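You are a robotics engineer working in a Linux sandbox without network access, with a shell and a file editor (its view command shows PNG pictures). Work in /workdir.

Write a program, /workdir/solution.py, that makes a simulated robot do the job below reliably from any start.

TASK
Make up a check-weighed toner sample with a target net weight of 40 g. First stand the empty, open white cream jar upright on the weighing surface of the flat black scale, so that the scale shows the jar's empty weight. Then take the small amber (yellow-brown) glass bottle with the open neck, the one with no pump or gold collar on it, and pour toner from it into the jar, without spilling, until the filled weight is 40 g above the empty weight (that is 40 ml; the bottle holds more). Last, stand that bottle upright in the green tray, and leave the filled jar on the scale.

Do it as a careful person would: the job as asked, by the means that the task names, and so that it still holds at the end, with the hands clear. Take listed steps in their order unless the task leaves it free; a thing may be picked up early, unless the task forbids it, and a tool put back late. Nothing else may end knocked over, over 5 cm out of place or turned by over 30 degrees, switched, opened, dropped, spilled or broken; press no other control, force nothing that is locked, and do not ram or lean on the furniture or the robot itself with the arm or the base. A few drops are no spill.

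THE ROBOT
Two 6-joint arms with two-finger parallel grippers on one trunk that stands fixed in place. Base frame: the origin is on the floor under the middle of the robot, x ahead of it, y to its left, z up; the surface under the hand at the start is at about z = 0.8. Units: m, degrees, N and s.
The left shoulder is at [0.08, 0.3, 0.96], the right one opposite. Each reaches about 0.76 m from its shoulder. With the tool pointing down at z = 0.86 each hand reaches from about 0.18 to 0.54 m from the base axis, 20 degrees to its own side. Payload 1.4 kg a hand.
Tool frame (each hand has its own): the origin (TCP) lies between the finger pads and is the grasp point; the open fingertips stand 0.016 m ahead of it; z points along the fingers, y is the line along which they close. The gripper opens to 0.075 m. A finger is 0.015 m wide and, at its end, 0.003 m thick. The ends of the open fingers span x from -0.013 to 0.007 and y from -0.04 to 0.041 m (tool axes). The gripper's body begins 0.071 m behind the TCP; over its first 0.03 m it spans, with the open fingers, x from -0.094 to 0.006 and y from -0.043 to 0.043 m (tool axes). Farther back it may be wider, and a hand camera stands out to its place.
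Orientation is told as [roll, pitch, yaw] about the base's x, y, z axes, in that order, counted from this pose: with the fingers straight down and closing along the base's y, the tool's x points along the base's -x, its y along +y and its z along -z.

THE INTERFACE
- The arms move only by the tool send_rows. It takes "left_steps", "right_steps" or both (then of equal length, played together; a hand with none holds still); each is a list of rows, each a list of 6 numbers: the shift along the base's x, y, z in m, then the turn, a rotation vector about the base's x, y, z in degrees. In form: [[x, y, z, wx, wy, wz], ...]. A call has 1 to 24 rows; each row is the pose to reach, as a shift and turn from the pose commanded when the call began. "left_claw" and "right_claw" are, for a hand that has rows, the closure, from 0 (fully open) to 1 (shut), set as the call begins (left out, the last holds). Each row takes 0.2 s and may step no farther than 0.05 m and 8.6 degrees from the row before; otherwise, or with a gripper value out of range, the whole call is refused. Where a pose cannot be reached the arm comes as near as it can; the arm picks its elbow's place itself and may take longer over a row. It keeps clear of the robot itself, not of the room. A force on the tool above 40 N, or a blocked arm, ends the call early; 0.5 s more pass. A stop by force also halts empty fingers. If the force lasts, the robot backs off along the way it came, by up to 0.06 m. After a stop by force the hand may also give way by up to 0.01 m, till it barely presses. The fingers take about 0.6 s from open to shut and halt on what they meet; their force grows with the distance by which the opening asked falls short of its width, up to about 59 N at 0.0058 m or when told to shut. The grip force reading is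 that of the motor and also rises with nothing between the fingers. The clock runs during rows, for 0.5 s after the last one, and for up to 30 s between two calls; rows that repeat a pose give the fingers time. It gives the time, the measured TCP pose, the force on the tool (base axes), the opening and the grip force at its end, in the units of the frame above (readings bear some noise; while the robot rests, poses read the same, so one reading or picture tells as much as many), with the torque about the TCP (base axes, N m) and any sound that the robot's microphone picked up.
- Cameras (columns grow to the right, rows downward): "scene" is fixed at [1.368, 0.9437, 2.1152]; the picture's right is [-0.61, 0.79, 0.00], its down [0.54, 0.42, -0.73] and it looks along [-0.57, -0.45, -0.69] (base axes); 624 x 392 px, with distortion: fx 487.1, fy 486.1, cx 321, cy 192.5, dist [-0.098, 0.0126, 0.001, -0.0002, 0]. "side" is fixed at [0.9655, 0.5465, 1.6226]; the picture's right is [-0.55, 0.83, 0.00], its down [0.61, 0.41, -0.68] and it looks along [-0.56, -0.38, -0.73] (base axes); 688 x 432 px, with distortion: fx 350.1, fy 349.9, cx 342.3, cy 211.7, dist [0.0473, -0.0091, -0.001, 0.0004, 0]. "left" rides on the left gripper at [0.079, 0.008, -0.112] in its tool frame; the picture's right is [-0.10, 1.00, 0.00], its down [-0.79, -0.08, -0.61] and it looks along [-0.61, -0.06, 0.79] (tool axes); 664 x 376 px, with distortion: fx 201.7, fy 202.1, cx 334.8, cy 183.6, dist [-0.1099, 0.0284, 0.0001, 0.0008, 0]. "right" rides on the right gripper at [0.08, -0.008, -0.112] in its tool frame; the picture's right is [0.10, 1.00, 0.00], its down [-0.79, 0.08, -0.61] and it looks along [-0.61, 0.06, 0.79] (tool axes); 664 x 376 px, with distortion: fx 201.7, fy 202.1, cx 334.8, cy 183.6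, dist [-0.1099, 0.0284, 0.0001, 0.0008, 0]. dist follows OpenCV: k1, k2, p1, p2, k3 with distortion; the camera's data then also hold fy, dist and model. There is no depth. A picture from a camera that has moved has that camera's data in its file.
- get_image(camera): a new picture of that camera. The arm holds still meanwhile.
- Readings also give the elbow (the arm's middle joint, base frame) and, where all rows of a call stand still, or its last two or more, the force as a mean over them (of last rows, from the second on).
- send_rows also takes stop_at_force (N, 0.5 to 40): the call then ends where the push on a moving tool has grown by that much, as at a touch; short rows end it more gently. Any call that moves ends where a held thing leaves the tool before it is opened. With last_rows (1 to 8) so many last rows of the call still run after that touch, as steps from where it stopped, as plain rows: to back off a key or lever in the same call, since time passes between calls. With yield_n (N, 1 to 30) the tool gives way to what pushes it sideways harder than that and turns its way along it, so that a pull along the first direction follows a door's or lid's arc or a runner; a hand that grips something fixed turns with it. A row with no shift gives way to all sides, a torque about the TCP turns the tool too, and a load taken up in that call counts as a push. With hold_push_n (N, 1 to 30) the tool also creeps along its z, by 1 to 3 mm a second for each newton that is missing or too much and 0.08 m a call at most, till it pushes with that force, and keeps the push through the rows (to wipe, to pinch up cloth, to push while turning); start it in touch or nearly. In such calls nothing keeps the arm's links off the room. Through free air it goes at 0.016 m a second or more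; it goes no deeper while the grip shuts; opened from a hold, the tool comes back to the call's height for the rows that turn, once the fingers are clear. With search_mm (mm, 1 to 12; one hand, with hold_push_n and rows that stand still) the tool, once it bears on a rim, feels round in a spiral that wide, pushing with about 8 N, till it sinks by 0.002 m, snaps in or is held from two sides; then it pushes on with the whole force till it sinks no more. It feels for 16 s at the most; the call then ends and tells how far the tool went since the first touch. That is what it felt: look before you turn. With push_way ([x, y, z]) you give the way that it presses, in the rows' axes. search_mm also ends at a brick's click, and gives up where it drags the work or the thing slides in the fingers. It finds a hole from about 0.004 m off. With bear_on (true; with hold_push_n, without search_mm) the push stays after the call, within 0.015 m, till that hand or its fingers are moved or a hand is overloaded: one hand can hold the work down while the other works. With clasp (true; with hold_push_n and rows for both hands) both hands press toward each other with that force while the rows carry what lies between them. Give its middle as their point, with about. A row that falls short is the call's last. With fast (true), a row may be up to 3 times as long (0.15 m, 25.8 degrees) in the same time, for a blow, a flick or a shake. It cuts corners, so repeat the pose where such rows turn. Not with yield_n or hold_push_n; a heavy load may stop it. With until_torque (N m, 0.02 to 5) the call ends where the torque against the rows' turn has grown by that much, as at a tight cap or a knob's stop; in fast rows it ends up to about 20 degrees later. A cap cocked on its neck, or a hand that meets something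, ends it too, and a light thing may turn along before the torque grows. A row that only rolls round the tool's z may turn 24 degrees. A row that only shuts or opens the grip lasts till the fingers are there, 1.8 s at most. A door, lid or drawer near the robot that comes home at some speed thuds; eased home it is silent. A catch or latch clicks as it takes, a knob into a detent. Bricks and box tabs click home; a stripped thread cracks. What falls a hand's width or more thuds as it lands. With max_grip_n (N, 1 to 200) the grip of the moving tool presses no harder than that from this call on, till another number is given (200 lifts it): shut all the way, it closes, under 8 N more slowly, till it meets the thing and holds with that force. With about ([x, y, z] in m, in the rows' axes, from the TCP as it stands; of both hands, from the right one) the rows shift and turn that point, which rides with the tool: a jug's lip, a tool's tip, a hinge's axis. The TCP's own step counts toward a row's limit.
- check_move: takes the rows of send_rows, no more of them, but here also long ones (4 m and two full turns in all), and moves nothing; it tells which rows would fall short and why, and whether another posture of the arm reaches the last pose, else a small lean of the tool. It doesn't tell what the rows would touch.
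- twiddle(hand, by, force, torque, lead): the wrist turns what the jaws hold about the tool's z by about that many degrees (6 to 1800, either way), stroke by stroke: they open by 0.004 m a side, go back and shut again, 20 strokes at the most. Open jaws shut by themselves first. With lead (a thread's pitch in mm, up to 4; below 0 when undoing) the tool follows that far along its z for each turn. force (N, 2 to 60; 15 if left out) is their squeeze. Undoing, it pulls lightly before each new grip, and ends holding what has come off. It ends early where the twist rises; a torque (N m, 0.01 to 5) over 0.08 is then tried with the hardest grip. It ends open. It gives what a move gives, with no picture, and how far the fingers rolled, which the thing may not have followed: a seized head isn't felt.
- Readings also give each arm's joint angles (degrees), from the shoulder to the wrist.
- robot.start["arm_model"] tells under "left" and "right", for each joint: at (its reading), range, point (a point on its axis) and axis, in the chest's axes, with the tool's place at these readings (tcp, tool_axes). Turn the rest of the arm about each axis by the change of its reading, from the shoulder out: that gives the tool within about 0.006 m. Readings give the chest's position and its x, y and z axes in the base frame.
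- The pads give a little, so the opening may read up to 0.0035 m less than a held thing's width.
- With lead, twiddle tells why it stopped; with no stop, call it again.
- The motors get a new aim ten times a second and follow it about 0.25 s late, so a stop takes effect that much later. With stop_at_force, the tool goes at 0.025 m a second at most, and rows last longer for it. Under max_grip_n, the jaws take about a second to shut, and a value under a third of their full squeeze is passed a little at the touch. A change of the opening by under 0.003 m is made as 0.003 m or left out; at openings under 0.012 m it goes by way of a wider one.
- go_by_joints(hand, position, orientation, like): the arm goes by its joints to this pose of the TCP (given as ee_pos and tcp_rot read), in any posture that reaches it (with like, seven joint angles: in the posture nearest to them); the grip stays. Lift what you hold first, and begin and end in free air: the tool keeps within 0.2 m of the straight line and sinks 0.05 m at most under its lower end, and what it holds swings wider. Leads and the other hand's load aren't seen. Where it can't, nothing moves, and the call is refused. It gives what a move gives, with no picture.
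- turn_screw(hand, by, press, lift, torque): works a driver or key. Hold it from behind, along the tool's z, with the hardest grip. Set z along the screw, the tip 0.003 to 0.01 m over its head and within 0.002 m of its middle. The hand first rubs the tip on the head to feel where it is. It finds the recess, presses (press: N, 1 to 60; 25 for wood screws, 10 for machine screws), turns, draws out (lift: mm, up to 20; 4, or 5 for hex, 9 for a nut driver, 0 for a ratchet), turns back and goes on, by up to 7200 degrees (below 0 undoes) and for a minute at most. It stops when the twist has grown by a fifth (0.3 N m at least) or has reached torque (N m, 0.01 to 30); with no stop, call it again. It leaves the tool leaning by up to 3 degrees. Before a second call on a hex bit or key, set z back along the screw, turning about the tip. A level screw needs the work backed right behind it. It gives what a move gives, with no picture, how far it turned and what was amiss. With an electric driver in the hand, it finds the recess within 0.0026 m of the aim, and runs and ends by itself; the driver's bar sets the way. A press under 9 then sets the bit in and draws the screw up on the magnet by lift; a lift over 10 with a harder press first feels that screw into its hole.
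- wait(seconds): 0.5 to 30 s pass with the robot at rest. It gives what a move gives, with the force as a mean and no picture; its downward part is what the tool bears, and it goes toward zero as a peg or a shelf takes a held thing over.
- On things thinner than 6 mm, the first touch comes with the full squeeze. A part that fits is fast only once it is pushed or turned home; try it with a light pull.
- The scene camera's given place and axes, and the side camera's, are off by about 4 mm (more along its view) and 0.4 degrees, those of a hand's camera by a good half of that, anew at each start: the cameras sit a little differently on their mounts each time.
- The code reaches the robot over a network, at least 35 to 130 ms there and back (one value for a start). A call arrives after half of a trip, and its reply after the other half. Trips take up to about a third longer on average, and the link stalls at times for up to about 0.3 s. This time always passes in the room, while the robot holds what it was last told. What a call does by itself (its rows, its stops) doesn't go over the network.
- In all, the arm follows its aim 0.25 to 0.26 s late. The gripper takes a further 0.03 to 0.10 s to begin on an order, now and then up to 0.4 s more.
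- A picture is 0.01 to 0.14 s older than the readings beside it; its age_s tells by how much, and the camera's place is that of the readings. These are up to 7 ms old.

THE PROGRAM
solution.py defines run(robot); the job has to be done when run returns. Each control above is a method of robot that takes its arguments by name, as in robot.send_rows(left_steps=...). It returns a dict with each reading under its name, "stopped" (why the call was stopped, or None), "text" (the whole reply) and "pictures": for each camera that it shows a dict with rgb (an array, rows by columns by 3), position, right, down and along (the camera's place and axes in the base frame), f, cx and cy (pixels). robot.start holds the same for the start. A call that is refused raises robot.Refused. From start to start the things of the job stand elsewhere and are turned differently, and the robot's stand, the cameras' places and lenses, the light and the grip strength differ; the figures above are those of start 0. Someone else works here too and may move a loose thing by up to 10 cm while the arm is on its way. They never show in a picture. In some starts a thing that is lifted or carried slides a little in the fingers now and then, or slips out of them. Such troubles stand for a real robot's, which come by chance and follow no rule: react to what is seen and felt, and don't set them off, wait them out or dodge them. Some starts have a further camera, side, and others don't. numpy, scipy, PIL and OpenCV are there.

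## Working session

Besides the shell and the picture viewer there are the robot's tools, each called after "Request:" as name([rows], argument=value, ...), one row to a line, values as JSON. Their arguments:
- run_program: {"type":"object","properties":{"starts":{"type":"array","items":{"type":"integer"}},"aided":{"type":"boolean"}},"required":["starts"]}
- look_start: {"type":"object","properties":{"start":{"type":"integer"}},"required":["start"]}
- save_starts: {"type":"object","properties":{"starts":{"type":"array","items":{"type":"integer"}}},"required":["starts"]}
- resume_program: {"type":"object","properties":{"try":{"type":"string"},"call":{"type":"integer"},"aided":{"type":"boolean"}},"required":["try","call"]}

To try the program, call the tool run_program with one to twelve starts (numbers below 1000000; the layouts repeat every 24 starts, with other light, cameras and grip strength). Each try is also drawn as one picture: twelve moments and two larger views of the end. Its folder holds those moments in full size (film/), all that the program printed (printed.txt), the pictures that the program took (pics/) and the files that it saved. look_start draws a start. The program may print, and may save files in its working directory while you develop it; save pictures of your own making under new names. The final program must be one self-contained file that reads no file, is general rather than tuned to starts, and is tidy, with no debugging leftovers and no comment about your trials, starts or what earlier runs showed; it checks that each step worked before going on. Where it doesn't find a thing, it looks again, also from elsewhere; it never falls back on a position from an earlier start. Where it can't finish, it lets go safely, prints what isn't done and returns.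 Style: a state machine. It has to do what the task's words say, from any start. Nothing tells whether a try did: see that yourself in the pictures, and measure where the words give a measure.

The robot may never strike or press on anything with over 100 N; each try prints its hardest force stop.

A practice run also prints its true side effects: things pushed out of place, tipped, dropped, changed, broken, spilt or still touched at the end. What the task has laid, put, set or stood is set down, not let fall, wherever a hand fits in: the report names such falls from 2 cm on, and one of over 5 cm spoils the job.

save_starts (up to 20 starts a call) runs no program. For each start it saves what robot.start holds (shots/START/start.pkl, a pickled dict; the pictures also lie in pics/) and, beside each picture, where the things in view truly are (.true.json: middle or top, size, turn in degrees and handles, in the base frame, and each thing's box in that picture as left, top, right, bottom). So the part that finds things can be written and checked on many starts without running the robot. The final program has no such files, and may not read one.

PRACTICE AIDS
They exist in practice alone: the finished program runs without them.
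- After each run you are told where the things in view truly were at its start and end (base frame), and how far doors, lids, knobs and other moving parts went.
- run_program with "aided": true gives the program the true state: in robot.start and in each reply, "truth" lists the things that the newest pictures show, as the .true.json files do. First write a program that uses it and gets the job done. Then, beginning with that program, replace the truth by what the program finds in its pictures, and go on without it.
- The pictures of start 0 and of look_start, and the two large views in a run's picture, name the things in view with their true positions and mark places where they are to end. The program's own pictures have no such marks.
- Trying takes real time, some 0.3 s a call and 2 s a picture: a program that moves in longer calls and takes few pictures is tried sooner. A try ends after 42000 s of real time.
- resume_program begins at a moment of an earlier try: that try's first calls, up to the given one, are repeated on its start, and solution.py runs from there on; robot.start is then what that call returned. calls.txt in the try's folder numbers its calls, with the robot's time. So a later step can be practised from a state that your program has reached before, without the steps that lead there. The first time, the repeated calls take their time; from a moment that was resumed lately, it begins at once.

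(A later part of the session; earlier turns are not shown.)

```bash
cd /workdir && cat src/35*.py src/40*.py src/50*.py
```

```text
# ----------------------------------------------------------------------------
# Reading the scale's display
# ----------------------------------------------------------------------------

DOT = 0.0005
GLYPH_WIDTH, GLYPH_HEIGHT, BASELINE, SPACE, TEXT_WIDTH = 23, 40, 32, 14, 108
# Each glyph as one stroke of a broad pen, in dots from the left end of its baseline.
GLYPHS = {
    "0": "10,27 6,25 4,22 3,14 4,6 6,2 10,1 13,2 16,3 18,7 18,21 16,25 13,26 10,27",
    "1": "4,23 12,27 11,2 4,1 20,2",
    "2": "3,23 6,26 13,27 17,25 18,21 17,16 7,8 3,1 19,2",
    "3": "3,23 7,26 14,27 17,24 18,18 10,14 16,12 19,8 18,3 12,1 5,2 3,5",
    "4": "15,1 16,26 13,26 1,10 2,7 21,7",
    "5": "18,26 5,27 3,15 12,16 16,15 19,11 18,5 15,2 8,1 2,4",
    "6": "18,24 15,26 9,26 5,24 3,18 4,5 7,2 15,1 19,6 18,13 14,15 11,15 3,13",
    "7": "3,26 19,26 13,16 10,10 8,1",
    "8": "8,14 3,19 3,24 9,27 14,26 18,23 16,18 13,14 7,15 2,9 3,3 8,1 15,1 18,5 18,10 13,14",
    "9": "4,4 7,2 13,2 17,4 19,10 18,23 15,26 7,27 3,22 4,15 8,12 11,12 18,15",
    "g": "18,20 19,-1 16,-7 11,-8 3,-6 11,-8 16,-7 19,-1 18,7 15,2 7,2 3,4 2,14 5,19 11,20 19,16",
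}


@functools.cache
def drawn(glyph):
    if glyph == " ":
        return np.zeros((GLYPH_HEIGHT, SPACE), np.float32)
    stroke = np.array([point.split(",") for point in GLYPHS[glyph].split()], int)
    ink = np.zeros((4 * GLYPH_HEIGHT, 4 * GLYPH_WIDTH), np.uint8)
    cv2.polylines(ink, [np.int32(4 * (stroke * [1, -1] + [0, BASELINE]))], False, 1, 20)
    return cv2.resize(ink.astype(np.float32), None, fx=0.25, fy=0.25, interpolation=cv2.INTER_AREA)


def lettering(grams, smear):
    """How the middle of the display looks when it shows these grams."""
    ink = np.hstack([drawn(glyph) for glyph in f"{grams} g"])
    margin = (TEXT_WIDTH - ink.shape[1]) / 2
    ink = np.pad(ink, ((0, 0), (math.floor(margin), math.ceil(margin))))
    return -cv2.filter2D(ink, -1, smear / smear.sum(), borderType=cv2.BORDER_CONSTANT)[2:-4]


def likeness(image, pattern):
    return cv2.matchTemplate(image, pattern, cv2.TM_CCOEFF_NORMED).max()


def read_display(picture, scale):
    """The grams that the display shows, or None where the picture leaves any doubt."""
    display, eye = scale.display, picture.position
    if picture.pixel_size(display.foot) > 0.002 or not picture.shows(display.at(display.TEXT)).all():
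        return None
    fit = fit_outline(lambda values: (picture, display.slid(*values).outline(eye)), [0.004, 0.004, 1.0])
    x, y = np.meshgrid(np.arange(-57, 58) + 0.5, np.arange(24, -16, -1) - 0.5)
    pixels = picture.project(display.slid(*fit.values).at(np.stack([x, y, 0 * x], -1) * DOT))
    face = cv2.remap(picture.rgb.mean(2), pixels.astype(np.float32), None, cv2.INTER_CUBIC)
    spread = ((pixels[8:33, 45:70] - pixels[20, 57]) ** 2).sum(-1)
    smears = [np.exp(-0.5 * spread / blur ** 2) for blur in (0.7, 0.4, 0.5, 0.6, 0.8, 0.95, 1.1)]

    shortlist = sorted(range(200), key=lambda grams: -likeness(face, lettering(grams, smears[0])))[:10]
    smear = max(smears, key=lambda smear: likeness(face, lettering(shortlist[0], smear)))
    patterns = [lettering(grams, smear) for grams in shortlist]
    scores = np.array([likeness(face, pattern) for pattern in patterns])
    best, *rivals = np.argsort(-scores)
    # The lead over a rival is 1 for a perfect picture of the best, and 0 halfway between the two.
    lead = min((scores[best] - scores[i]) / (1 - likeness(patterns[best], patterns[i])) for i in rivals)
    read_display.note = (shortlist[best], round(float(scores[best]), 2), round(float(lead), 2), round(float(max(smear[0].max(), smear[:, 0].max())), 3), round(float(smear.sum())))  #DEV
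    sharp = max(smear[0].max(), smear[:, 0].max()) < 0.1
    return shortlist[best] if sharp and scores[best] > 0.85 and lead > 0.25 else None


# ----------------------------------------------------------------------------
# The arms: readings, self-calibration and moves
# ----------------------------------------------------------------------------

OPEN = 0.075
USUAL_LEAD = np.array([0.0, 0.0, 0.005, 0.0, 0.0, 0.0])
ERROR_SPREAD = np.array([
    0.6, 0.6, 0.6, 4.0, 2.0, 3.5,  # the joints' offsets
    0.003, 0.003, 0.003,  # the base's shift
    0.002, 0.002, 0.0035, 0.25, 0.25, 0.25,  # the camera's shift and turn on its mount
    0.02, 0.02, 4.0])  # the shift and yaw of the scale that is sighted
VIEW_SPREAD = np.array([0.001] * 3 + [0.25] * 3)
# A finger as rows of spheres: tool z, their places along tool x, and the finger's thickness.
FINGER = [(0.012, (0.002, -0.006), 0.006), (0.0, (0.002, -0.008, -0.016), 0.008),
          (-0.015, (0.0, -0.015, -0.028), 0.012), (-0.03, (-0.002, -0.022, -0.042), 0.017),
          (-0.045, (-0.005, -0.03, -0.056), 0.024), (-0.058, (-0.006, -0.044, -0.082), 0.025)]


class Trouble(Exception):
    """A step of the job has not worked."""


class Blocked(Trouble):
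    """An arm has no clear route to where it should go, and has not moved."""


def twist_between(first, second):
    return np.concatenate([second[0] - first[0], to_rotvec(second[1] @ first[1].swapaxes(-1, -2))], -1)


def gripper_spheres(gap, sign):
    """Fingers, body, motor, stalk and camera, as (x, y, z, radius) in the tool's frame."""
    fingers = [(x, side * (gap + thickness) / 2, z, thickness / 2)
               for z, places, thickness in FINGER for x in places for side in (-1, 1)]
    body = [(x, y, -0.082, 0.019) for x in (-0.012, -0.044, -0.076) for y in (-0.026, 0, 0.026)]
    motor = [(-0.044, 0.0, z, 0.036) for z in (-0.105, -0.135)]
    camera = [(x, -0.008 * sign, -0.12, r) for x, r in ((0.02, 0.015), (0.05, 0.012), (0.086, 0.019))]
    return np.array(fingers + body + motor + camera)


class Arm:
    def __init__(self, robot, reading, hand):
        self.robot, self.reading, self.hand = robot, reading, hand
        self.nominal = Chain(hand)
        self.home = self.joints
        self.aim, self.goal, self.lead = self.read_pose, self.home, np.zeros(6)
        self.grip = None
        self.tried = []
        self.forget()
        picture, (position, R) = self.snap(), self.read_pose
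        self.mount = (picture.position - position) @ R, R.T @ picture.axes
        self.frame = picture.placed(*self.mount)

    # Where it is

    @property
    def read_pose(self):
        R = Rotation.from_euler("xyz", self.reading[f"{self.hand}_tcp_rot"], degrees=True)
        return np.array(self.reading[f"{self.hand}_ee_pos"]), R.as_matrix() @ FINGERS_DOWN

    @property
    def joints(self):
        return self.nominal.solve(*self.read_pose)[0]

    @property
    def pose(self):
        return self.chain.pose(self.joints)

    @property
    def gap(self):
        return self.reading[f"{self.hand}_finger_gap"]

    @property
    def held(self):
        return self.grip.carried_by(*self.pose)

    def tool_spheres(self, grip):
        tool = gripper_spheres(2 * grip.RADIUS if grip else OPEN, self.chain.sign)
        return np.r_[np.c_[grip.at(grip.SPHERES[:, :3]), grip.SPHERES[:, 3]], tool] if grip else tool

    def spheres(self, joints, grip=None):
        """Spheres that cover the arm's links (the first seven), what it holds, and the gripper."""
        (shoulder, elbow, forearm, wrist, tcp), R = self.chain.links(joints)
        links = [(shoulder + elbow) / 2, *np.linspace(elbow, forearm, 5), wrist]
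        tool = self.tool_spheres(grip)
        centres = np.concatenate(
            [np.stack(links, -2), tcp[..., None, :] + tool[:, :3] @ R.swapaxes(-1, -2)], -2)
        radii = np.r_[0.05, 0.06, 0.05, 0.045, 0.04, 0.045, 0.055, tool[:, 3]]
        return np.concatenate([centres, np.ones_like(centres[..., :1]) * radii[:, None]], -1)

    # The camera, and what its views of the scale tell about the arm

    def snap(self):
        return Picture(self.robot.get_image(camera=self.hand)["pictures"][self.hand])

    def would_show(self, point, position, R, grip):
        """Whether the camera would see a point past the gripper, with the tool at this pose."""
        self.frame.blockers = self.tool_spheres(grip)[:-3]
        return self.frame.shows(apply(R.swapaxes(-1, -2), point - position), 10)

    def forget(self):
        self.sightings, self.error, self.spread = [], np.zeros(18), ERROR_SPREAD.copy()
        self.refine_error()

    def camera_pose(self, joints, error):
        position, R = Chain(self.hand, error, self.home).pose(joints)
        place, axes = self.mount
        return position + R @ (place + error[9:12]), R @ from_rotvec(error[12:15]) @ axes

    @property
    def camera(self):
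        return self.camera_pose(self.joints, self.error)

    def mismatch(self, joints, scale, view):
        """How far a view (the camera's pose in the scale's frame) is from the expected one,
        and how the expected one changes with the error."""
        def miss(error):
            seen = view.carried_by(*scale.slid(*error[15:]).pose)
            return twist_between(self.camera_pose(joints, error), seen.pose)

        now, steps = miss(self.error), ERROR_SPREAD * 1e-3
        return now, np.stack([now - miss(self.error + step) for step in np.diag(steps)], 1) / steps

    def sight(self, picture, scale):
        """Refines the arm's error from a picture of the scale, if that is seen in it."""
        expected = scale.slid(*self.error[15:])
        jacobian = self.mismatch(self.joints, scale, Thing(*self.camera).seen_from(*expected.pose))[1]
        spread = np.linalg.cholesky(jacobian @ self.covariance @ jacobian.T + np.diag(3 * VIEW_SPREAD) ** 2)
        outline = expected.outline(picture.position)
        fit = fit_outline(lambda values: (picture.nudged(spread @ values), outline), np.ones(6))
        log('  sight', self.hand, round(fit.support, 2), round(fit.visible, 2), (spread @ fit.values * ([1e3] * 3 + [1] * 3)).round(1))  #DEV
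        if fit.support > 0.7 and fit.visible > 0.6:
            seen = picture.nudged(spread @ fit.values)
            view = Thing(seen.position, seen.axes).seen_from(*expected.pose)
            scatter = spread @ np.linalg.inv(fit.information + 0.01 * np.eye(6)) @ spread.T
            self.sightings.append((self.joints, scale, view, np.linalg.inv(scatter + np.diag(VIEW_SPREAD ** 2))))
            self.refine_error()
            log('  error', round(self.misfit, 1), (self.error * ([1] * 6 + [1e3] * 6 + [1] * 3 + [1e3, 1e3, 1])).round(1))  #DEV

    def anchor(self, scale):
        """From now on, the scale that has been sighted is taken to lie just here."""
        self.sightings = [(joints, scale, *rest) for joints, _, *rest in self.sightings]
        self.error[15:], self.spread[15:] = 0.0, 1e-5
        self.refine_error()

    def refine_error(self):
        for _ in range(4):
            information, pull, self.misfit = np.diag(self.spread ** -2), -self.error / self.spread ** 2, 0.0
            for *sighting, weight in self.sightings:
                miss, jacobian = self.mismatch(*sighting)
                information += jacobian.T @ weight @ jacobian
                pull += jacobian.T @ weight @ miss
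                self.misfit = max(self.misfit, miss @ weight @ miss)
            self.covariance = np.linalg.inv(information)
            self.error = self.error + self.covariance @ pull
        self.chain = Chain(self.hand, self.error, self.home)

    # Moves. The arm is meant to be at `goal`; it is commanded to `aim`, which lies beyond
    # the goal by `lead`, to make up for sag and friction.

    @property
    def miss(self):
        return twist_between(self.read_pose, self.nominal.pose(self.goal))

    def paced(self, waypoints, pace):
        """Joints for each row through the waypoints, easing in and out; pace 1 is the longest rows."""
        corners = np.vstack([self.goal, waypoints])
        path = np.vstack([np.linspace(a, b, 30) for a, b in zip(corners, corners[1:])])
        position, R = self.nominal.pose(path)
        steps = np.maximum(length(np.diff(position, axis=0)) / 0.035,
                           length(to_rotvec(R[1:] @ R[:-1].swapaxes(1, 2))) / 7.0)
        progress = np.r_[0.0, np.cumsum(steps / pace + 1e-9)]
        count = np.arange(math.ceil(min(progress[-1] + 2, 2 * progress[-1])))
        speed = np.minimum(np.minimum(count, count[::-1]) + 1, 3)
        marks = np.cumsum(speed) / speed.sum() * progress[-1]
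        return np.stack([np.interp(marks, progress, q) for q in path.T], 1)

    def can_follow(self, waypoints):
        """Asks the robot whether its own limits let it through the waypoints."""
        path = self.paced(waypoints, 1.0)
        path = path[::-math.ceil(len(path) / 24)][::-1]
        rows = twist_between(self.aim, self.nominal.pose(path))
        try:
            reply = self.robot.check_move(**{f"{self.hand}_steps": rows.tolist()})
        except self.robot.Refused:
            log('  CHECK refused')  #DEV
            return False
        if any("fall short" in key for key in reply): log('  CHECK', reply['text'][:200], np.round(waypoints[-1]))  #DEV
        return not any("fall short" in key for key in reply)

    def follow(self, waypoints, pace=1.0, lead=None):
        path = self.paced(waypoints, pace)
        limit = np.array([0.025] * 3 + [3.0] * 3)
        lead = self.lead if lead is None else np.clip(lead, -limit, limit)
        change = lead - self.lead
        change /= max(1.0, length(change[:3]) / 0.012 / len(path), length(change[3:]) / 1.2 / len(path))
        leads = np.linspace(self.lead, self.lead + change, len(path) + 1)[1:]
        position, R = self.nominal.pose(path)
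        self.goal, self.lead = path[-1], leads[-1]
        self.send(position + leads[:, :3], from_rotvec(leads[:, 3:]) @ R)

    def reach(self, position, R, pace):
        """Goes straight to a pose close by."""
        joints, slack = self.chain.solve(position, R)
        if slack < 0.2:
            raise Trouble(f"the {self.hand} arm cannot reach that far")
        self.follow([joints], pace)

    def send(self, position, R, **options):
        for first in range(0, len(position), 24):
            part = position[first:first + 24], R[first:first + 24]
            rows = twist_between(self.aim, part)
            reply = self.robot.send_rows(**{f"{self.hand}_steps": rows.tolist()}, **options)
            self.reading.update(reply)
            self.aim = part[0][-1], part[1][-1]
            log(f"   {self.hand[0]} t={reply['t']} n={len(rows)} p={self.pose[0]} miss={(self.miss * ([1e3] * 3 + [1] * 3)).round(1)} lead={(self.lead[:3] * 1e3).round(0)} gap={self.gap}", reply['stopped'] or '', *[v for k, v in reply.items() if 'reach' in k or 'sound' in k or 'heard' in k])  #DEV
            if reply["stopped"] or any("out of reach" in key for key in reply):
                self.aim, self.goal, self.lead = self.read_pose, self.joints, np.zeros(6)
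                self.check_grip()
                raise Trouble(f"the {self.hand} arm was stopped on its way")
            self.check_grip()

    def settle(self, tolerance=0.002, tries=3):
        """Leads the aim past the goal by as much as the arm stays short of it."""
        for _ in range(tries):
            if length(self.miss[:3]) < tolerance and length(self.miss[3:]) < 600 * tolerance:
                break
            self.follow([self.goal], lead=self.lead + self.miss)

    def work_fingers(self, closure, **options):
        self.send(*[np.array([part] * 2) for part in self.aim], **{f"{self.hand}_claw": closure}, **options)

    def check_grip(self):
        if self.grip and self.gap < 2 * self.grip.RADIUS - 0.012:
            name, self.grip = self.grip.NAME, None
            raise Trouble(f"the {name} slipped out of the {self.hand} hand")

    def let_go(self):
        self.grip = None
        for _ in range(3):
            if self.gap < OPEN - 0.001:
                self.work_fingers(0.0)


# ----------------------------------------------------------------------------
# Planning: many candidate postures are tried on a model of the room
# ----------------------------------------------------------------------------

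CELL = 0.005
MAP_X, MAP_Y = np.arange(0.15, 1.0, CELL), np.arange(-0.75, 0.75, CELL)
MAP = np.stack([*np.meshgrid(MAP_X, MAP_Y, indexing="ij"), np.full((len(MAP_X), len(MAP_Y)), TABLE)], -1)
CLUTTER_TOP = TABLE + 0.105
HOVER = 0.012
# Where the bottle's lip is at each tilt, from the middle of the jar's mouth. Until the bottle
# is level, toner creeps back along its neck, so the shoulder has to be over the mouth too.
POUR_TILTS = np.array([58.0, 66.0, 74.0, 82.0, 90.0, 97.0, 104.0])
LIP_AHEAD = np.array([0.01, 0.01, 0.01, 0.01, 0.007, 0.005, 0.005])
LIP_ABOVE = np.array([0.046, 0.038, 0.031, 0.025, 0.02, 0.017, 0.015])


class Room:
    """What an arm has to keep clear of: known things, spheres (the other arm), and
    clutter up to some height, given as each map cell's distance from the nearest unknown thing."""

    def __init__(self, things, spheres, clutter, top):
        self.things, self.spheres, self.clutter, self.top = things, spheres, clutter, top

    def clearance(self, spheres):
        """Least distance of an arm's spheres from known things, and from clutter."""
        centres, radii = spheres[..., :3], spheres[..., 3]
        free = np.min([centres[..., 2] - TABLE] + [thing.distance(centres) for thing in self.things], 0)
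        gaps = [free - radii, (Stand(np.zeros(3)).distance(centres) - radii)[..., 5:] - 0.01,
                length(centres[..., :6, :] - centres[..., -1:, :]) - radii[..., :6] - 0.02]
        if len(self.spheres):
            bulky = radii.reshape(-1, radii.shape[-1])[0] > 0.005
            own, other = centres[..., bulky, :].reshape(-1, 3), self.spheres
            apart = (cdist(own, other[:, :3]) - other[:, 3]).min(1).reshape(radii[..., bulky].shape)
            gaps.append(apart - radii[..., bulky] - 0.035)
        cells = (centres[..., 1::-1] - [MAP_Y[0], MAP_X[0]]) / CELL
        clutter = prism_distance(sample(self.clutter, cells), centres[..., 2] - self.top) - radii
        return np.concatenate(gaps, -1).min(-1), clutter.min(-1)


def shortfall(value, least, ample):
    """A cost that is 0 from `ample` up, grows to 1 at `least` and is infinite below it."""
    return np.where(value < least, np.inf, np.clip((ample - value) / (ample - least), 0, 1) ** 2)


class Plan:
    """The cheapest of some candidate paths, given as tool poses (steps x candidates)."""

    def __init__(self, arm, room, position, R, cost=0.0, grip=None, least=0.002, ample=0.02):
        joints, slack = arm.chain.solve(position, R)
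        cost = cost + shortfall(slack.min(0), 1.0, 12.0)
        for tried in arm.tried:
            cost = cost + 2.0 * np.exp(-(length(joints[0] - tried) / 25.0) ** 2)
        self.arm, self.cost = arm, np.inf
        order = np.argsort(cost)
        for batch in np.array_split(order, math.ceil(len(order) / 40)):
            if cost[batch[0]] >= self.cost:
                break
            known, clutter = [c.min(0) for c in room.clearance(arm.spheres(joints[:, batch], grip))]
            total = cost[batch] + shortfall(known, least, ample) + np.maximum(ample - clutter, 0) / 0.02
            if total.min() < self.cost:
                self.cost, self.index = total.min(), batch[total.argmin()]
                self.joints = joints[:, self.index]
                self.note = (round(slack[:, self.index].min()), round(known[total.argmin()] * 1e3), round(clutter[total.argmin()] * 1e3))  #DEV

    def needed_for(self, purpose):
        if self.cost == np.inf:
            raise Trouble(f"the {self.arm.hand} arm has no safe way to {purpose}")
        log('  plan', purpose, self.arm.hand, round(self.cost, 2), self.note, self.joints[0].round(0))  #DEV
        return self


def ideal_grip(kind, lean):
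    """A vessel in the tool's frame, its x being the way that the fingers lean."""
    return kind(np.zeros(3)).seen_from(kind.GRIP_HEIGHT * UP, leaning(0.0, lean))


def plan_pick(arm, room, thing, lean):
    """A straight way in along the fingers; the plan also tells their heading."""
    swing = np.arange(-120.0, 121.0, 6.0)
    heading = heading_of(thing.foot - arm.chain.base) + swing
    R = leaning(heading, lean)
    back = np.array([0.1, 0.065, 0.03, 0.0, 0.02])[:, None, None]
    rise = np.array([0.015, 0.0, 0.0, 0.0, 0.04])[:, None, None]
    position = thing.foot + (thing.GRIP_HEIGHT + rise) * UP - back * R[..., 2]
    plan = Plan(arm, room, position, R, 0.5 * (swing / 90.0) ** 2, ample=0.015)
    if plan.cost < np.inf:
        plan.heading = heading[plan.index]
    return plan


def plan_put(arm, room, grip, spots, cost):
    """A way down to one of the spots; at long reach it starts a little tipped."""
    spot, swing, tip = combinations(np.arange(len(spots)), np.arange(-90.0, 91.0, 10.0), [0.0, 8.0, 16.0])
    heading = heading_of(spots[spot] - arm.chain.base) + swing
    share = np.array([1.0, 0.7, 0.4, 0.0, 0.0])[:, None]
    height = np.array([0.055, 0.042, 0.03, HOVER, 0.0])[:, None, None]
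    poses = grip.tool_for(spots[spot] + height * UP, turn(2, heading) @ turn(1, -tip * share))
    above_floor = type(grip)(grip.at(0.015 * UP), grip.axes)
    cost = cost[spot] + 0.5 * (swing / 90.0) ** 2 + tip / 100.0
    plan = Plan(arm, room, *poses, cost, above_floor, 0.005, 0.015)
    if plan.cost < np.inf:
        plan.spot, plan.heading = spots[spot[plan.index]], heading[plan.index]
    return plan


def plan_rise(arm, room, height):
    """A straight way up; where the reach is short it also draws the hand back or tips it."""
    position, R = arm.chain.pose(arm.goal)
    backward = unit(np.cross(UP, R[:, 1]))
    back, tip = combinations([0.0, 0.25, 0.5, 0.8, 1.2], [0.0, 8.0, 16.0])
    share = np.array([0.4, 0.7, 1.0])[:, None]
    position = position + share[..., None] * height * (UP + back[:, None] * backward)
    return Plan(arm, room, position, R @ turn(1, -tip * share), 0.1 * back + tip / 100.0, arm.grip, -0.04, 0.01)


def pouring_pose(grip, jar, way, tilt, rise=0.0):
    """The tool's pose that tilts the bottle with its lip over the jar and its shoulder just
    clear of the rim. The way is the heading of the pour, its change with each degree of tilt,
    the bottle's roll about its own axis, and the room that the lower finger needs then."""
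    heading, drift, roll, lift = way
    heading = heading + drift * (tilt - 85.0)
    tipped = turn(2, heading) @ turn(1, tilt)
    ahead, above = np.interp(tilt, POUR_TILTS, LIP_AHEAD), np.interp(tilt, POUR_TILTS, LIP_ABOVE) + lift + rise
    lip = jar.foot + ahead[..., None] * toward(heading) + (jar.HEIGHT + above)[..., None] * UP
    return grip.tool_for(lip - tipped @ [Bottle.MOUTH, 0.0, Bottle.HEIGHT], tipped @ turn(2, roll))


def plan_pour(arm, room, grip, jar, display):
    """A way to pour, if possible one in which the hand's own camera sees the display."""
    ways = combinations(np.arange(0.0, 360.0, 4.0), [-0.5, 0.0, 0.5],
                        np.arange(-50.0, 51.0, 10.0), [0.0, 0.007, 0.014])
    tilts, rise = np.r_[POUR_TILTS[0], POUR_TILTS][:, None], np.eye(len(POUR_TILTS) + 1, 1) * 0.015
    cost = 0.5 * ways[1] ** 2 + 0.6 * (ways[2] / 40.0) ** 2 + ways[3] / 0.015
    position, R = pouring_pose(grip, jar, ways, tilts, rise)
    for end in display.at([[-0.022, 0.0, 0.0], [0.022, 0.0, 0.0]]):
        cost += 0.15 * (~arm.would_show(end, position[4::2], R[4::2], grip)).sum(0)
    plan = Plan(arm, room, position, R, cost, grip, 0.002, 0.007)
    if plan.cost < np.inf:
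        plan.way = [values[plan.index] for values in ways]
    return plan


def plan_view(arm, room, target, distance, elevation, used=(), judge=None):
    """A posture whose camera sees the target past the fingers, from about this distance and
    elevation, and not from the directions already used; judge(joints) may add a cost."""
    swing, lean, spin, aside, stretch = combinations(
        np.arange(-75.0, 76.0, 15.0), np.arange(-10.0, 51.0, 10.0), np.arange(-60.0, 61.0, 30.0),
        [-30.0, -15.0, 0.0, 15.0, 30.0], [1.0, 1.15, 1.3, 1.5, 1.75])
    R = leaning(heading_of(target - arm.chain.base) + swing, lean) @ turn(2, spin)
    ray = unit(np.stack([np.tan(np.radians(aside)), np.full(len(aside), -0.45), np.ones(len(aside))], 1))
    ray = apply(R @ arm.mount[1], ray)
    camera = target - distance * stretch[:, None] * ray
    cost = 1.5 * (stretch - 1) + 0.3 * (aside / 30.0) ** 2 + 0.1 * (swing ** 2 + spin ** 2) / 60.0 ** 2
    cost += ((np.degrees(np.arcsin(-ray[:, 2])) - elevation) / 40.0) ** 2
    for direction in used:
        cost += 1.5 * np.exp(-(length(ray - direction) / 0.4) ** 2)
    for corner in target + 0.028 * toward([45, 135, 225, 315]):
        cost[hidden(corner, camera, room.spheres)] += 1.0
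    position = camera - R @ arm.mount[0]
    if judge:
        cost += judge(arm.chain.solve(position, R)[0])
    return Plan(arm, room, position[None], R[None], cost, arm.grip, 0.02, 0.035)


def routes(arm, room, goal):
    """Waypoints to the goal, best first: straight in the joints, or raised on the way."""
    random, count = np.random.default_rng(len(arm.tried)), 160
    start = arm.goal
    shares = np.stack([random.uniform(0.0, 0.4, count), random.uniform(0.6, 1.0, count)], 1)
    size = np.linspace(0.0, 1.0, count)[:, None] ** 0.8
    shoulder, elbow = random.uniform(-40, 0, (count, 2)) * size, random.uniform(-30, 20, (count, 2)) * size
    detour = random.normal(0.0, 10.0, (count, 2, 6)) * size[..., None]
    detour[..., 1:4] = np.stack([shoulder, elbow, -(shoulder + elbow) * random.uniform(0, 1, (count, 2))], -1)
    vias = np.clip(start + shares[..., None] * (goal - start) + detour,
                   np.minimum.reduce([JOINT_MIN + [4, 4, 25, 4, 4, 4], start, goal]),
                   np.maximum.reduce([JOINT_MAX - 4, start, goal]))
    ends = arm.chain.pose(np.array([start, goal]))
    end_room = room.clearance(arm.spheres(np.array([start, goal]), arm.grip))
    steepest = max(35.0, arm.grip.carried_by(*ends).tilt.max() + 1.0) if arm.grip else None
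    passable = []
    for batch in np.split(vias, [1, 10, 30, 60, 110]):
        corners = [np.broadcast_to(start, batch[:, 0].shape), batch[:, 0], batch[:, 1], goal]
        path = np.concatenate([np.linspace(a, b, n) for a, b, n in zip(corners, corners[1:], (8, 14, 8))])
        position, R = arm.chain.pose(path)
        lack = np.zeros(len(batch))
        for free, at_ends, weight in zip(room.clearance(arm.spheres(path, arm.grip)), end_room, (1.0, 0.6)):
            wanted = (at_ends + 0.15 * length(position[..., None, :] - ends[0])).min(-1)
            lack = np.maximum(lack, weight * (np.minimum(wanted, 0.03) - free).max(0))
        if arm.grip:
            lack[arm.grip.carried_by(position, R).tilt.max(0) > steepest] = np.inf
        for via, missing in zip(batch, lack):
            if missing < 0.003:
                yield [*via, goal]
            elif missing < 0.012:
                passable.append((missing, [*via, goal]))
    for _, waypoints in sorted(passable, key=lambda entry: entry[0]):
        log('  route lacks', _)  #DEV
        yield waypoints
```

```bash
cd /workdir && cat src/60*.py src/70*.py
```

```text
# ----------------------------------------------------------------------------
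# Finding things in pictures
# ----------------------------------------------------------------------------

YAWS = np.arange(-180.0, 0.0, 5.0)
KERNEL = CELL * np.stack([*np.mgrid[-40:41, -40:41], np.zeros((81, 81))], -1)


def refit(picture, thing, spread=0.007):
    """The thing moved onto its edges in a picture, or None where it is not seen there."""
    def model(values):
        return picture, thing.slid(*values).outline(picture.position)

    fit = fit_outline(model, [spread, spread, 200 * spread, 0.003], planes=thing.PLANES)
    log('  refit', thing.NAME, round(fit.support, 2), round(fit.visible, 2), (fit.values * [1e3, 1e3, 1, 1e3]).round(1))  #DEV
    return thing.slid(*fit.values) if fit.visible > 0.35 and fit.support > 0.6 else None


def refit_grip(picture, grip, pose):
    """The held vessel, slid and turned between the fingers onto its edges in a picture, or None."""
    def slipped(values):
        return grip.carried_by(values[:3], turn(1, values[3]))

    def model(values):
        return picture, slipped(values).carried_by(*pose).outline(picture.position)

    fit = fit_outline(model, [0.004, 0.0015, 0.004, 3.0], planes=grip.PLANES)
    log('  regrip', grip.NAME, round(fit.support, 2), round(fit.visible, 2), (fit.values * [1e3, 1e3, 1e3, 1]).round(1))  #DEV
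    return slipped(fit.values) if fit.support > 0.6 else None


def laid_flat(picture, name, points):
    """One of a picture's planes laid over the map, and where the picture shows the map."""
    return picture.sample(name, picture.project(points), 1.0), picture.shows(points).astype(np.float32)


def correlate(plane, kernel):
    return cv2.filter2D(plane, -1, kernel.astype(np.float32), borderType=cv2.BORDER_CONSTANT)


def scale_evidence(picture, ground):
    """The edges of a dark slab of the scale's size, with a light window toward the robot."""
    light, shown = laid_flat(picture, "light", ground + 0.8 * Scale.HEIGHT * UP)
    slope = np.array(np.gradient(cv2.GaussianBlur(light, (0, 0), 1.0)))
    planes = [*(shown * slope / (np.hypot(*slope) + 0.012)), shown]
    layers = []
    for yaw in YAWS:
        edges, kernel = Scale(np.zeros(3), turn(2, yaw)).outline(UP), np.zeros(KERNEL.shape)
        x, y, _ = np.round(edges.points / CELL).astype(int).T + len(KERNEL) // 2
        np.add.at(kernel, (x, y), (edges.polarity[:, None] * edges.outward - 0.4 * UP) / len(x))
        layers.append(sum(correlate(plane, kernel[..., i]) for i, plane in enumerate(planes)))
    return np.array(layers)


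def tray_evidence(picture, ground):
    """A green patch of the tray's size."""
    green, shown = laid_flat(picture, "green", ground + Tray.HEIGHT / 2 * UP)
    plane = shown * (np.clip(green / 0.08 - 0.7, 0.0, 1.0) - 0.5)
    layers = []
    for yaw in YAWS:
        outside = block_distance(KERNEL @ turn(2, yaw), Tray.SIZE, 0.016, 1.0)
        kernel = np.clip(0.5 - outside / 0.06, 0.0, 1.0)
        layers.append(correlate(plane, kernel / kernel.sum()))
    return np.array(layers)


def jar_evidence(picture, ground):
    """A light, colourless rim round a darker mouth."""
    top, ways = ground + Jar.HEIGHT * UP, toward(np.arange(0, 360, 20))[:, None, None]
    rings = [picture.project(top + radius * ways) for radius in (0.021, 0.0285, 0.037)]
    mouth, rim, beyond = [picture.sample("light", ring, 1.0) for ring in rings]
    vivid, green = [picture.sample(name, rings[1], 1.0).mean(0) for name in ("vivid", "green")]
    ridge = (np.tanh((rim - mouth) / 0.04) + 0.3 * np.tanh((rim - beyond) / 0.04)).mean(0)
    return [picture.shows(top) * np.maximum(ridge - vivid - 6 * np.maximum(green, 0.0) - 0.6, -0.25)]


def bottle_evidence(picture, ground):
    """A body and neck that are more amber than what lies beside them, but not gold, red or green."""
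    aside, score = unit(np.cross(UP, picture.position - ground)), 0.0
    for height, radius in ((0.012, 0.032), (0.03, 0.032), (0.05, 0.032), (0.075, 0.024)):
        pixels = picture.project(ground + height * UP + np.multiply.outer([0.0, -radius, radius], aside))
        amber, green = [picture.sample(name, pixels, 1.4) for name in ("amber", "green")]
        off_hue = np.abs(green[0] + 0.55 * amber[0] - 0.8 * np.maximum(green[1:].min(0), 0.0))
        score += np.tanh((amber[0] - np.maximum(amber[1:].max(0), 0.0)) / 0.2)
        score -= 3 * np.maximum(amber[0] - 0.6, 0.0) + 4 * np.maximum(off_hue - 0.08, 0.0)
    return [picture.shows(ground + 0.03 * UP) * np.maximum(score / 4 - 0.45, -0.25)]


EVIDENCE = {Scale: scale_evidence, Tray: tray_evidence, Jar: jar_evidence, Bottle: bottle_evidence}


class Search:
    """Sums up what pictures say for and against each place and yaw of a thing.
    A place that no picture has shown stays near 0, and so comes up when nothing better is left."""

    def __init__(self, kind, ground, expected):
        self.kind, self.ground = kind, ground
        reach = length(np.abs(ground[..., :2]) - [0.06, 0.3])
        self.score = np.where(reach < 0.85, -0.3 * length(ground - expected), -np.inf)[None]

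    def add(self, picture):
        evidence = np.array(EVIDENCE[self.kind](picture, self.ground), np.float32)
        nearby = np.array([cv2.dilate(layer, np.ones((7, 7))) for layer in evidence])
        steepness = np.clip(unit(picture.position - self.ground)[..., 2] / 0.2 - 1.5, 0.0, 1.0)
        self.score = self.score + steepness * (evidence + nearby) / 2

    def best(self):
        layer, *cell = np.unravel_index(self.score.argmax(), self.score.shape)
        return self.kind(self.ground[tuple(cell)], turn(2, YAWS[layer]))

    def score_near(self, thing):
        return self.score[:, length(self.ground - thing.foot) < 0.02].max()

    def doubt(self, thing):
        self.score = self.score - 0.4 * np.exp(-(length(self.ground - thing.foot) / 0.06) ** 4)


def recognise(picture, guess, ground):
    """The thing, if a close picture shows it near the guess."""
    kind = type(guess)
    evidence = np.array(EVIDENCE[kind](picture, ground)) * (length(ground - guess.foot) < 0.07)
    layer, *cell = np.unravel_index(evidence.argmax(), evidence.shape)
    log('  recognise', kind.NAME, round(float(evidence.max()), 2), ((ground[tuple(cell)] - guess.foot) * 1e3).round())  #DEV
    return kind(ground[tuple(cell)], turn(2, YAWS[layer])) if evidence.max() > 0.1 else None


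def clutter_map(pictures, things):
    """Each cell's distance from the nearest place where something unknown may stand:
    one over which the pictures show neither the bare, grey bench nor a known thing."""
    probes, bare, shown = MAP + 0.03 * UP, 0.0, 0.0
    for picture in pictures:
        pixels, visible = picture.project(probes), picture.shows(probes)
        plain = (picture.sample("vivid", pixels, 1.0) < 0.2) & (picture.sample("light", pixels, 1.0) > 0.62)
        for point in np.linspace(probes, probes - 0.05 * unit(picture.position - probes), 4):
            for thing in things:
                plain |= thing.covers(point, 0.008) & (point[..., 2] < thing.foot[2] + thing.HEIGHT + 0.005)
        bare, shown = bare + (plain & visible), shown + visible
    cluttered = bare <= 0.3 * shown
    for thing in things:
        cluttered &= ~thing.covers(MAP, 0.015)
    cluttered = cv2.morphologyEx(cluttered.astype(np.uint8), cv2.MORPH_OPEN, np.ones((3, 3)))
    return CELL * cv2.distanceTransform(1 - cluttered, cv2.DIST_L2, 5)


# ----------------------------------------------------------------------------
# The robot at its bench: what it knows of the things there, and its basic skills
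# ----------------------------------------------------------------------------

KINDS = (Scale, Tray, Bottle, Jar)
BENCH_MIDDLE = np.array([0.45, 0.0, TABLE])


class Bench:
    def __init__(self, robot):
        self.robot, self.reading = robot, dict(robot.start)
        self.arms = [Arm(robot, self.reading, hand) for hand in HANDS]
        self.camera_errors = {name: np.zeros(6) for name in robot.start["pictures"] if name not in HANDS}
        self.things, self.last_seen = {}, dict.fromkeys(KINDS, BENCH_MIDDLE)
        self.album = collections.deque(maxlen=14)
        self.clutter = np.zeros(MAP.shape[:2], np.float32)

    def other(self, arm):
        return self.arms[1 - self.arms.index(arm)]

    def holder(self, kind):
        return next((arm for arm in self.arms if isinstance(arm.grip, kind)), None)

    @property
    def free_arms(self):
        return [arm for arm in self.arms if not arm.grip]

    @property
    def missing(self):
        return [kind for kind in KINDS if kind not in self.things and not self.holder(kind)]

    @property
    def ground(self):
        """The map's cells at the height where a vessel would stand."""
        bases = [self.things[kind] for kind in (Scale, Tray) if kind in self.things]
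        return at_height(MAP, TABLE + sum(base.FLOOR * base.covers(MAP) for base in bases))

    def room(self, arm, without=None, other_postures=None):
        """The room round an arm, with the other arm where it is or in the given postures.
        A missing thing may be anywhere, and an arm that does not know its errors stays higher."""
        other = self.other(arm)
        postures = np.reshape(other.joints if other_postures is None else other_postures, (-1, 6))
        things = [thing for kind, thing in self.things.items() if kind is not without]
        clutter = 0 * self.clutter if self.missing else self.clutter
        top = CLUTTER_TOP + (0.04 if len(arm.sightings) < 2 else 0.0)
        return Room(things, other.spheres(postures, other.grip).reshape(-1, 4), clutter, top)

    def wait(self, seconds):
        self.reading.update(self.robot.wait(seconds=seconds))
        for arm in self.arms:
            arm.check_grip()

    # Moving

    def move(self, arm, goal):
        for waypoints in itertools.islice(routes(arm, self.room(arm), goal), 6):
            if arm.can_follow(waypoints):
                return arm.follow(waypoints, 0.6 if arm.grip else 1.0, USUAL_LEAD)
        arm.tried.append(goal)
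        raise Blocked(f"the {arm.hand} arm found no clear route")

    def rise(self, arm, height):
        plan = plan_rise(arm, self.room(arm), height).needed_for("rise")
        arm.follow(plan.joints, 0.25 if arm.grip else 0.4, np.where(USUAL_LEAD > 0, 2 * USUAL_LEAD, arm.lead))

    def rise_clear(self, arm):
        """Lifts the hand, as far as it can, over anything that may stand near it."""
        for _ in range(3):
            spheres = arm.spheres(arm.joints, arm.grip)[7:]
            height = np.clip(CLUTTER_TOP + 0.02 - (spheres[:, 2] - spheres[:, 3]).min(), 0.0, 0.06)
            if height > 0.015 and plan_rise(arm, self.room(arm), height).cost < np.inf:
                self.rise(arm, height)

    def park(self, *arms):
        for arm in arms:
            side = -arm.chain.sign
            goal = arm.nominal.solve(np.array([0.3, 0.52 * side, 1.02]), leaning(42.0 * side, 15.0))[0]
            if length(goal - arm.goal) > 1.0:
                self.rise_clear(arm)
                self.move(arm, goal)

    # Looking

    def look(self, arm):
        picture = arm.snap().placed(*arm.camera)
        picture.blockers = np.r_[arm.spheres(arm.joints, arm.grip)[7:-3], self.room(arm).spheres]
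        return picture

    def overview(self):
        """Pictures of the fixed cameras, by name."""
        pictures = {}
        for name, error in self.camera_errors.items():
            picture = Picture(self.robot.get_image(camera=name)["pictures"][name]).nudged(error)
            picture.blockers = np.vstack([arm.spheres(arm.joints, arm.grip) for arm in self.arms])
            pictures[name] = picture
        return pictures

    def align_fixed_cameras(self):
        for name, picture in self.overview().items():
            outline = self.things[Scale].outline(picture.position)
            fit = fit_outline(lambda twist: (picture.nudged(twist), outline), [0.005] * 3 + [0.5] * 3)
            log('  align', name, round(fit.support, 2), round(fit.visible, 2), (fit.values * ([1e3] * 3 + [1] * 3)).round(1))  #DEV
            if fit.support > 0.5 and fit.visible > 0.5:
                self.camera_errors[name] += fit.values

    def views(self, arms, target, distance, elevation, count, judge=None, other_postures=None):
        """Brings one of the arms to one view of a place after another, for as long as asked."""
        used = []
        for _ in range(count + 3):
            apart = [] if len(arms) > 1 else other_postures
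            plans = [plan_view(arm, self.room(arm, None, apart), target, distance, elevation, used, judge)
                     for arm in arms]
            plan = min(plans, key=lambda plan: plan.cost)
            if plan.cost == np.inf:
                return
            plan.needed_for('view')  #DEV
            try:
                if len(arms) > 1:
                    self.park(self.other(plan.arm))
                self.move(plan.arm, plan.joints[0])
            except Blocked:
                continue
            yield plan.arm
            used.append(unit(target - plan.arm.camera[0]))
            if len(used) == count:
                return

    def find(self, kind):
        """Looks closely at one likely place after another, until the thing is seen there."""
        self.park(*self.free_arms)
        search = Search(kind, self.ground, self.last_seen[kind])
        for picture in self.overview().values():
            self.album.append(picture)
            search.add(picture)
        distance, elevation = (0.22, 50.0) if issubclass(kind, Vessel) else (0.3, 60.0)
        for _ in range(6):
            guess = search.best()
            log('  guess', kind.NAME, guess.foot, round(float(search.score.max()), 2))  #DEV
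            for arm in self.views(self.free_arms, guess.at(kind.HEIGHT / 2 * UP), distance, elevation, 3):
                picture = self.look(arm)
                thing = recognise(picture, guess, search.ground)
                if arm.sightings:
                    self.album.append(picture)
                    thing = thing and refit(picture, thing)
                if thing:
                    self.things[kind] = thing
                    return
                search.add(picture)
                if length(search.best().foot - guess.foot) > 0.05:
                    break
            search.doubt(guess)
        raise Trouble(f"the {kind.NAME} was not found")

    def map_clutter(self):
        self.clutter = clutter_map(self.album, self.things.values())

    def confirm(self, kind):
        """Makes sure that the cameras do not show a thing somewhere else than it was."""
        search = Search(kind, MAP, self.things[kind].foot)
        for picture in [*self.overview().values(), *map(self.look, self.arms)]:
            search.add(picture)
        log('  confirm', kind.NAME, ((search.best().foot - self.things[kind].foot) * 1e3).round(), round(float(search.score.max()), 2), round(float(search.score_near(self.things[kind])), 2))  #DEV
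        if search.score.max() > max(search.score_near(self.things[kind]), 0.1) + 0.08:
            self.lose(kind)

    def track(self, kind, *arms):
        """Measures anew where a thing is, with the first of the arms' cameras that shows it."""
        for arm in arms:
            thing = refit(self.look(arm), self.things[kind])
            if thing:
                self.things[kind] = thing
                return thing
        self.lose(kind)

    def track_held(self, arm):
        """Measures anew how the held vessel sits between the fingers."""
        picture = self.look(arm)
        picture.blockers = picture.blockers[len(arm.grip.SPHERES):]
        arm.grip = refit_grip(picture, arm.grip, arm.pose) or arm.grip

    def lose(self, kind):
        self.last_seen[kind] = self.things.pop(kind).foot
        raise Trouble(f"the {kind.NAME} is not seen where it was")

    def read(self, arms):
        grams = (read_display(self.look(arm), self.things[Scale]) for arm in arms)
        return next((value for value in grams if value is not None), None)

    def weigh(self, arms, count):
        """The mean of some readings in a row that agree and have stopped rising, or None."""
        grams = []
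        for _ in range(count + 8):
            self.wait(0.5)
            grams.append(self.read(arms))
            last = [value for value in grams if value is not None][-count:]
            if len(last) == count and np.ptp(last) <= 1 + count // 3 and last[-1] <= max(last[:-1]):
                return float(np.mean(last))
            if grams[-3:] == [None] * 3:
                break
        return None

    # Taking up and setting down

    def pick(self, arm, kind, lean):
        self.park(self.other(arm))
        plan = plan_pick(arm, self.room(arm, kind), self.things[kind], lean).needed_for(f"take the {kind.NAME}")
        planned, R = self.things[kind], leaning(plan.heading, lean)
        self.move(arm, plan.joints[0])
        for back in (0.065, 0.04, 0.0):
            thing = self.track(kind, arm)
            if length(thing.foot - planned.foot) > 0.025:
                raise Trouble(f"the {kind.NAME} has moved")
            arm.reach(thing.foot + kind.GRIP_HEIGHT * UP - back * R[:, 2], R, 0.35)
            arm.settle()
        grip = kind(self.track(kind, arm).foot, turn(2, plan.heading)).seen_from(*arm.pose)
        off_centre = grip.at(kind.GRIP_HEIGHT * UP)
        log('  off centre', off_centre)  #DEV
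        if length(off_centre) > 0.012:
            raise Trouble(f"the {kind.NAME} is not between the fingers")
        arm.work_fingers(1.0, max_grip_n=kind.GRIP_FORCE)
        self.wait(0.5)
        if not -0.006 < arm.gap - 2 * kind.RADIUS < 0.003:
            arm.tried.append(plan.joints[0])
            raise Trouble(f"the fingers did not close on the {kind.NAME}'s body")
        arm.grip = grip.slid(0.0, -off_centre[1])
        self.last_seen[kind] = self.things.pop(kind).foot
        self.rise(arm, 0.06)
        self.track_held(arm)

    def put(self, arm, plan):
        """Lowers the held vessel from the plan's first posture until it stands, and lets go."""
        kind, upright = type(arm.grip), turn(2, plan.heading)
        arm.settle(0.005)
        arm.follow(plan.joints[1:-2], 0.3)
        self.track_held(arm)
        arm.reach(*arm.grip.tool_for(plan.spot + HOVER * UP, upright), 0.3)
        arm.settle()
        for depth in np.arange(HOVER - 0.005, -0.03, -0.004):
            arm.reach(*arm.grip.tool_for(plan.spot + depth * UP, upright), 0.2)
            height = arm.held.foot[2] - plan.spot[2]
            if depth < min(height - 0.01, -0.006):
                break
        else:
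            raise Trouble(f"the {kind.NAME} did not come to stand")
        arm.reach(*arm.grip.tool_for(plan.spot + (height - 0.004) * UP, upright), 0.2)
        self.things[kind] = kind(at_height(arm.held.foot, plan.spot[2]))
        arm.let_go()
        self.rise(arm, 0.065)

    def put_aside(self, arm, near):
        """Stands the held vessel on the bare bench, between places that are known to be on it."""
        corners = [self.last_seen[type(arm.grip)]] + [thing.foot for thing in self.things.values()]
        shares = np.random.default_rng(0).dirichlet([0.4] * len(corners), 300)
        spots = at_height(np.r_[corners[:1], shares @ corners], TABLE)
        cost = 4.0 * length(spots - near)
        for thing in self.things.values():
            cost[thing.covers(spots, arm.grip.RADIUS + 0.005)] = np.inf
        best = np.argsort(cost)[:60]
        plan = plan_put(arm, self.room(arm), arm.grip, spots[best], cost[best]).needed_for("put its load aside")
        self.move(arm, plan.joints[0])
        self.put(arm, plan)
```

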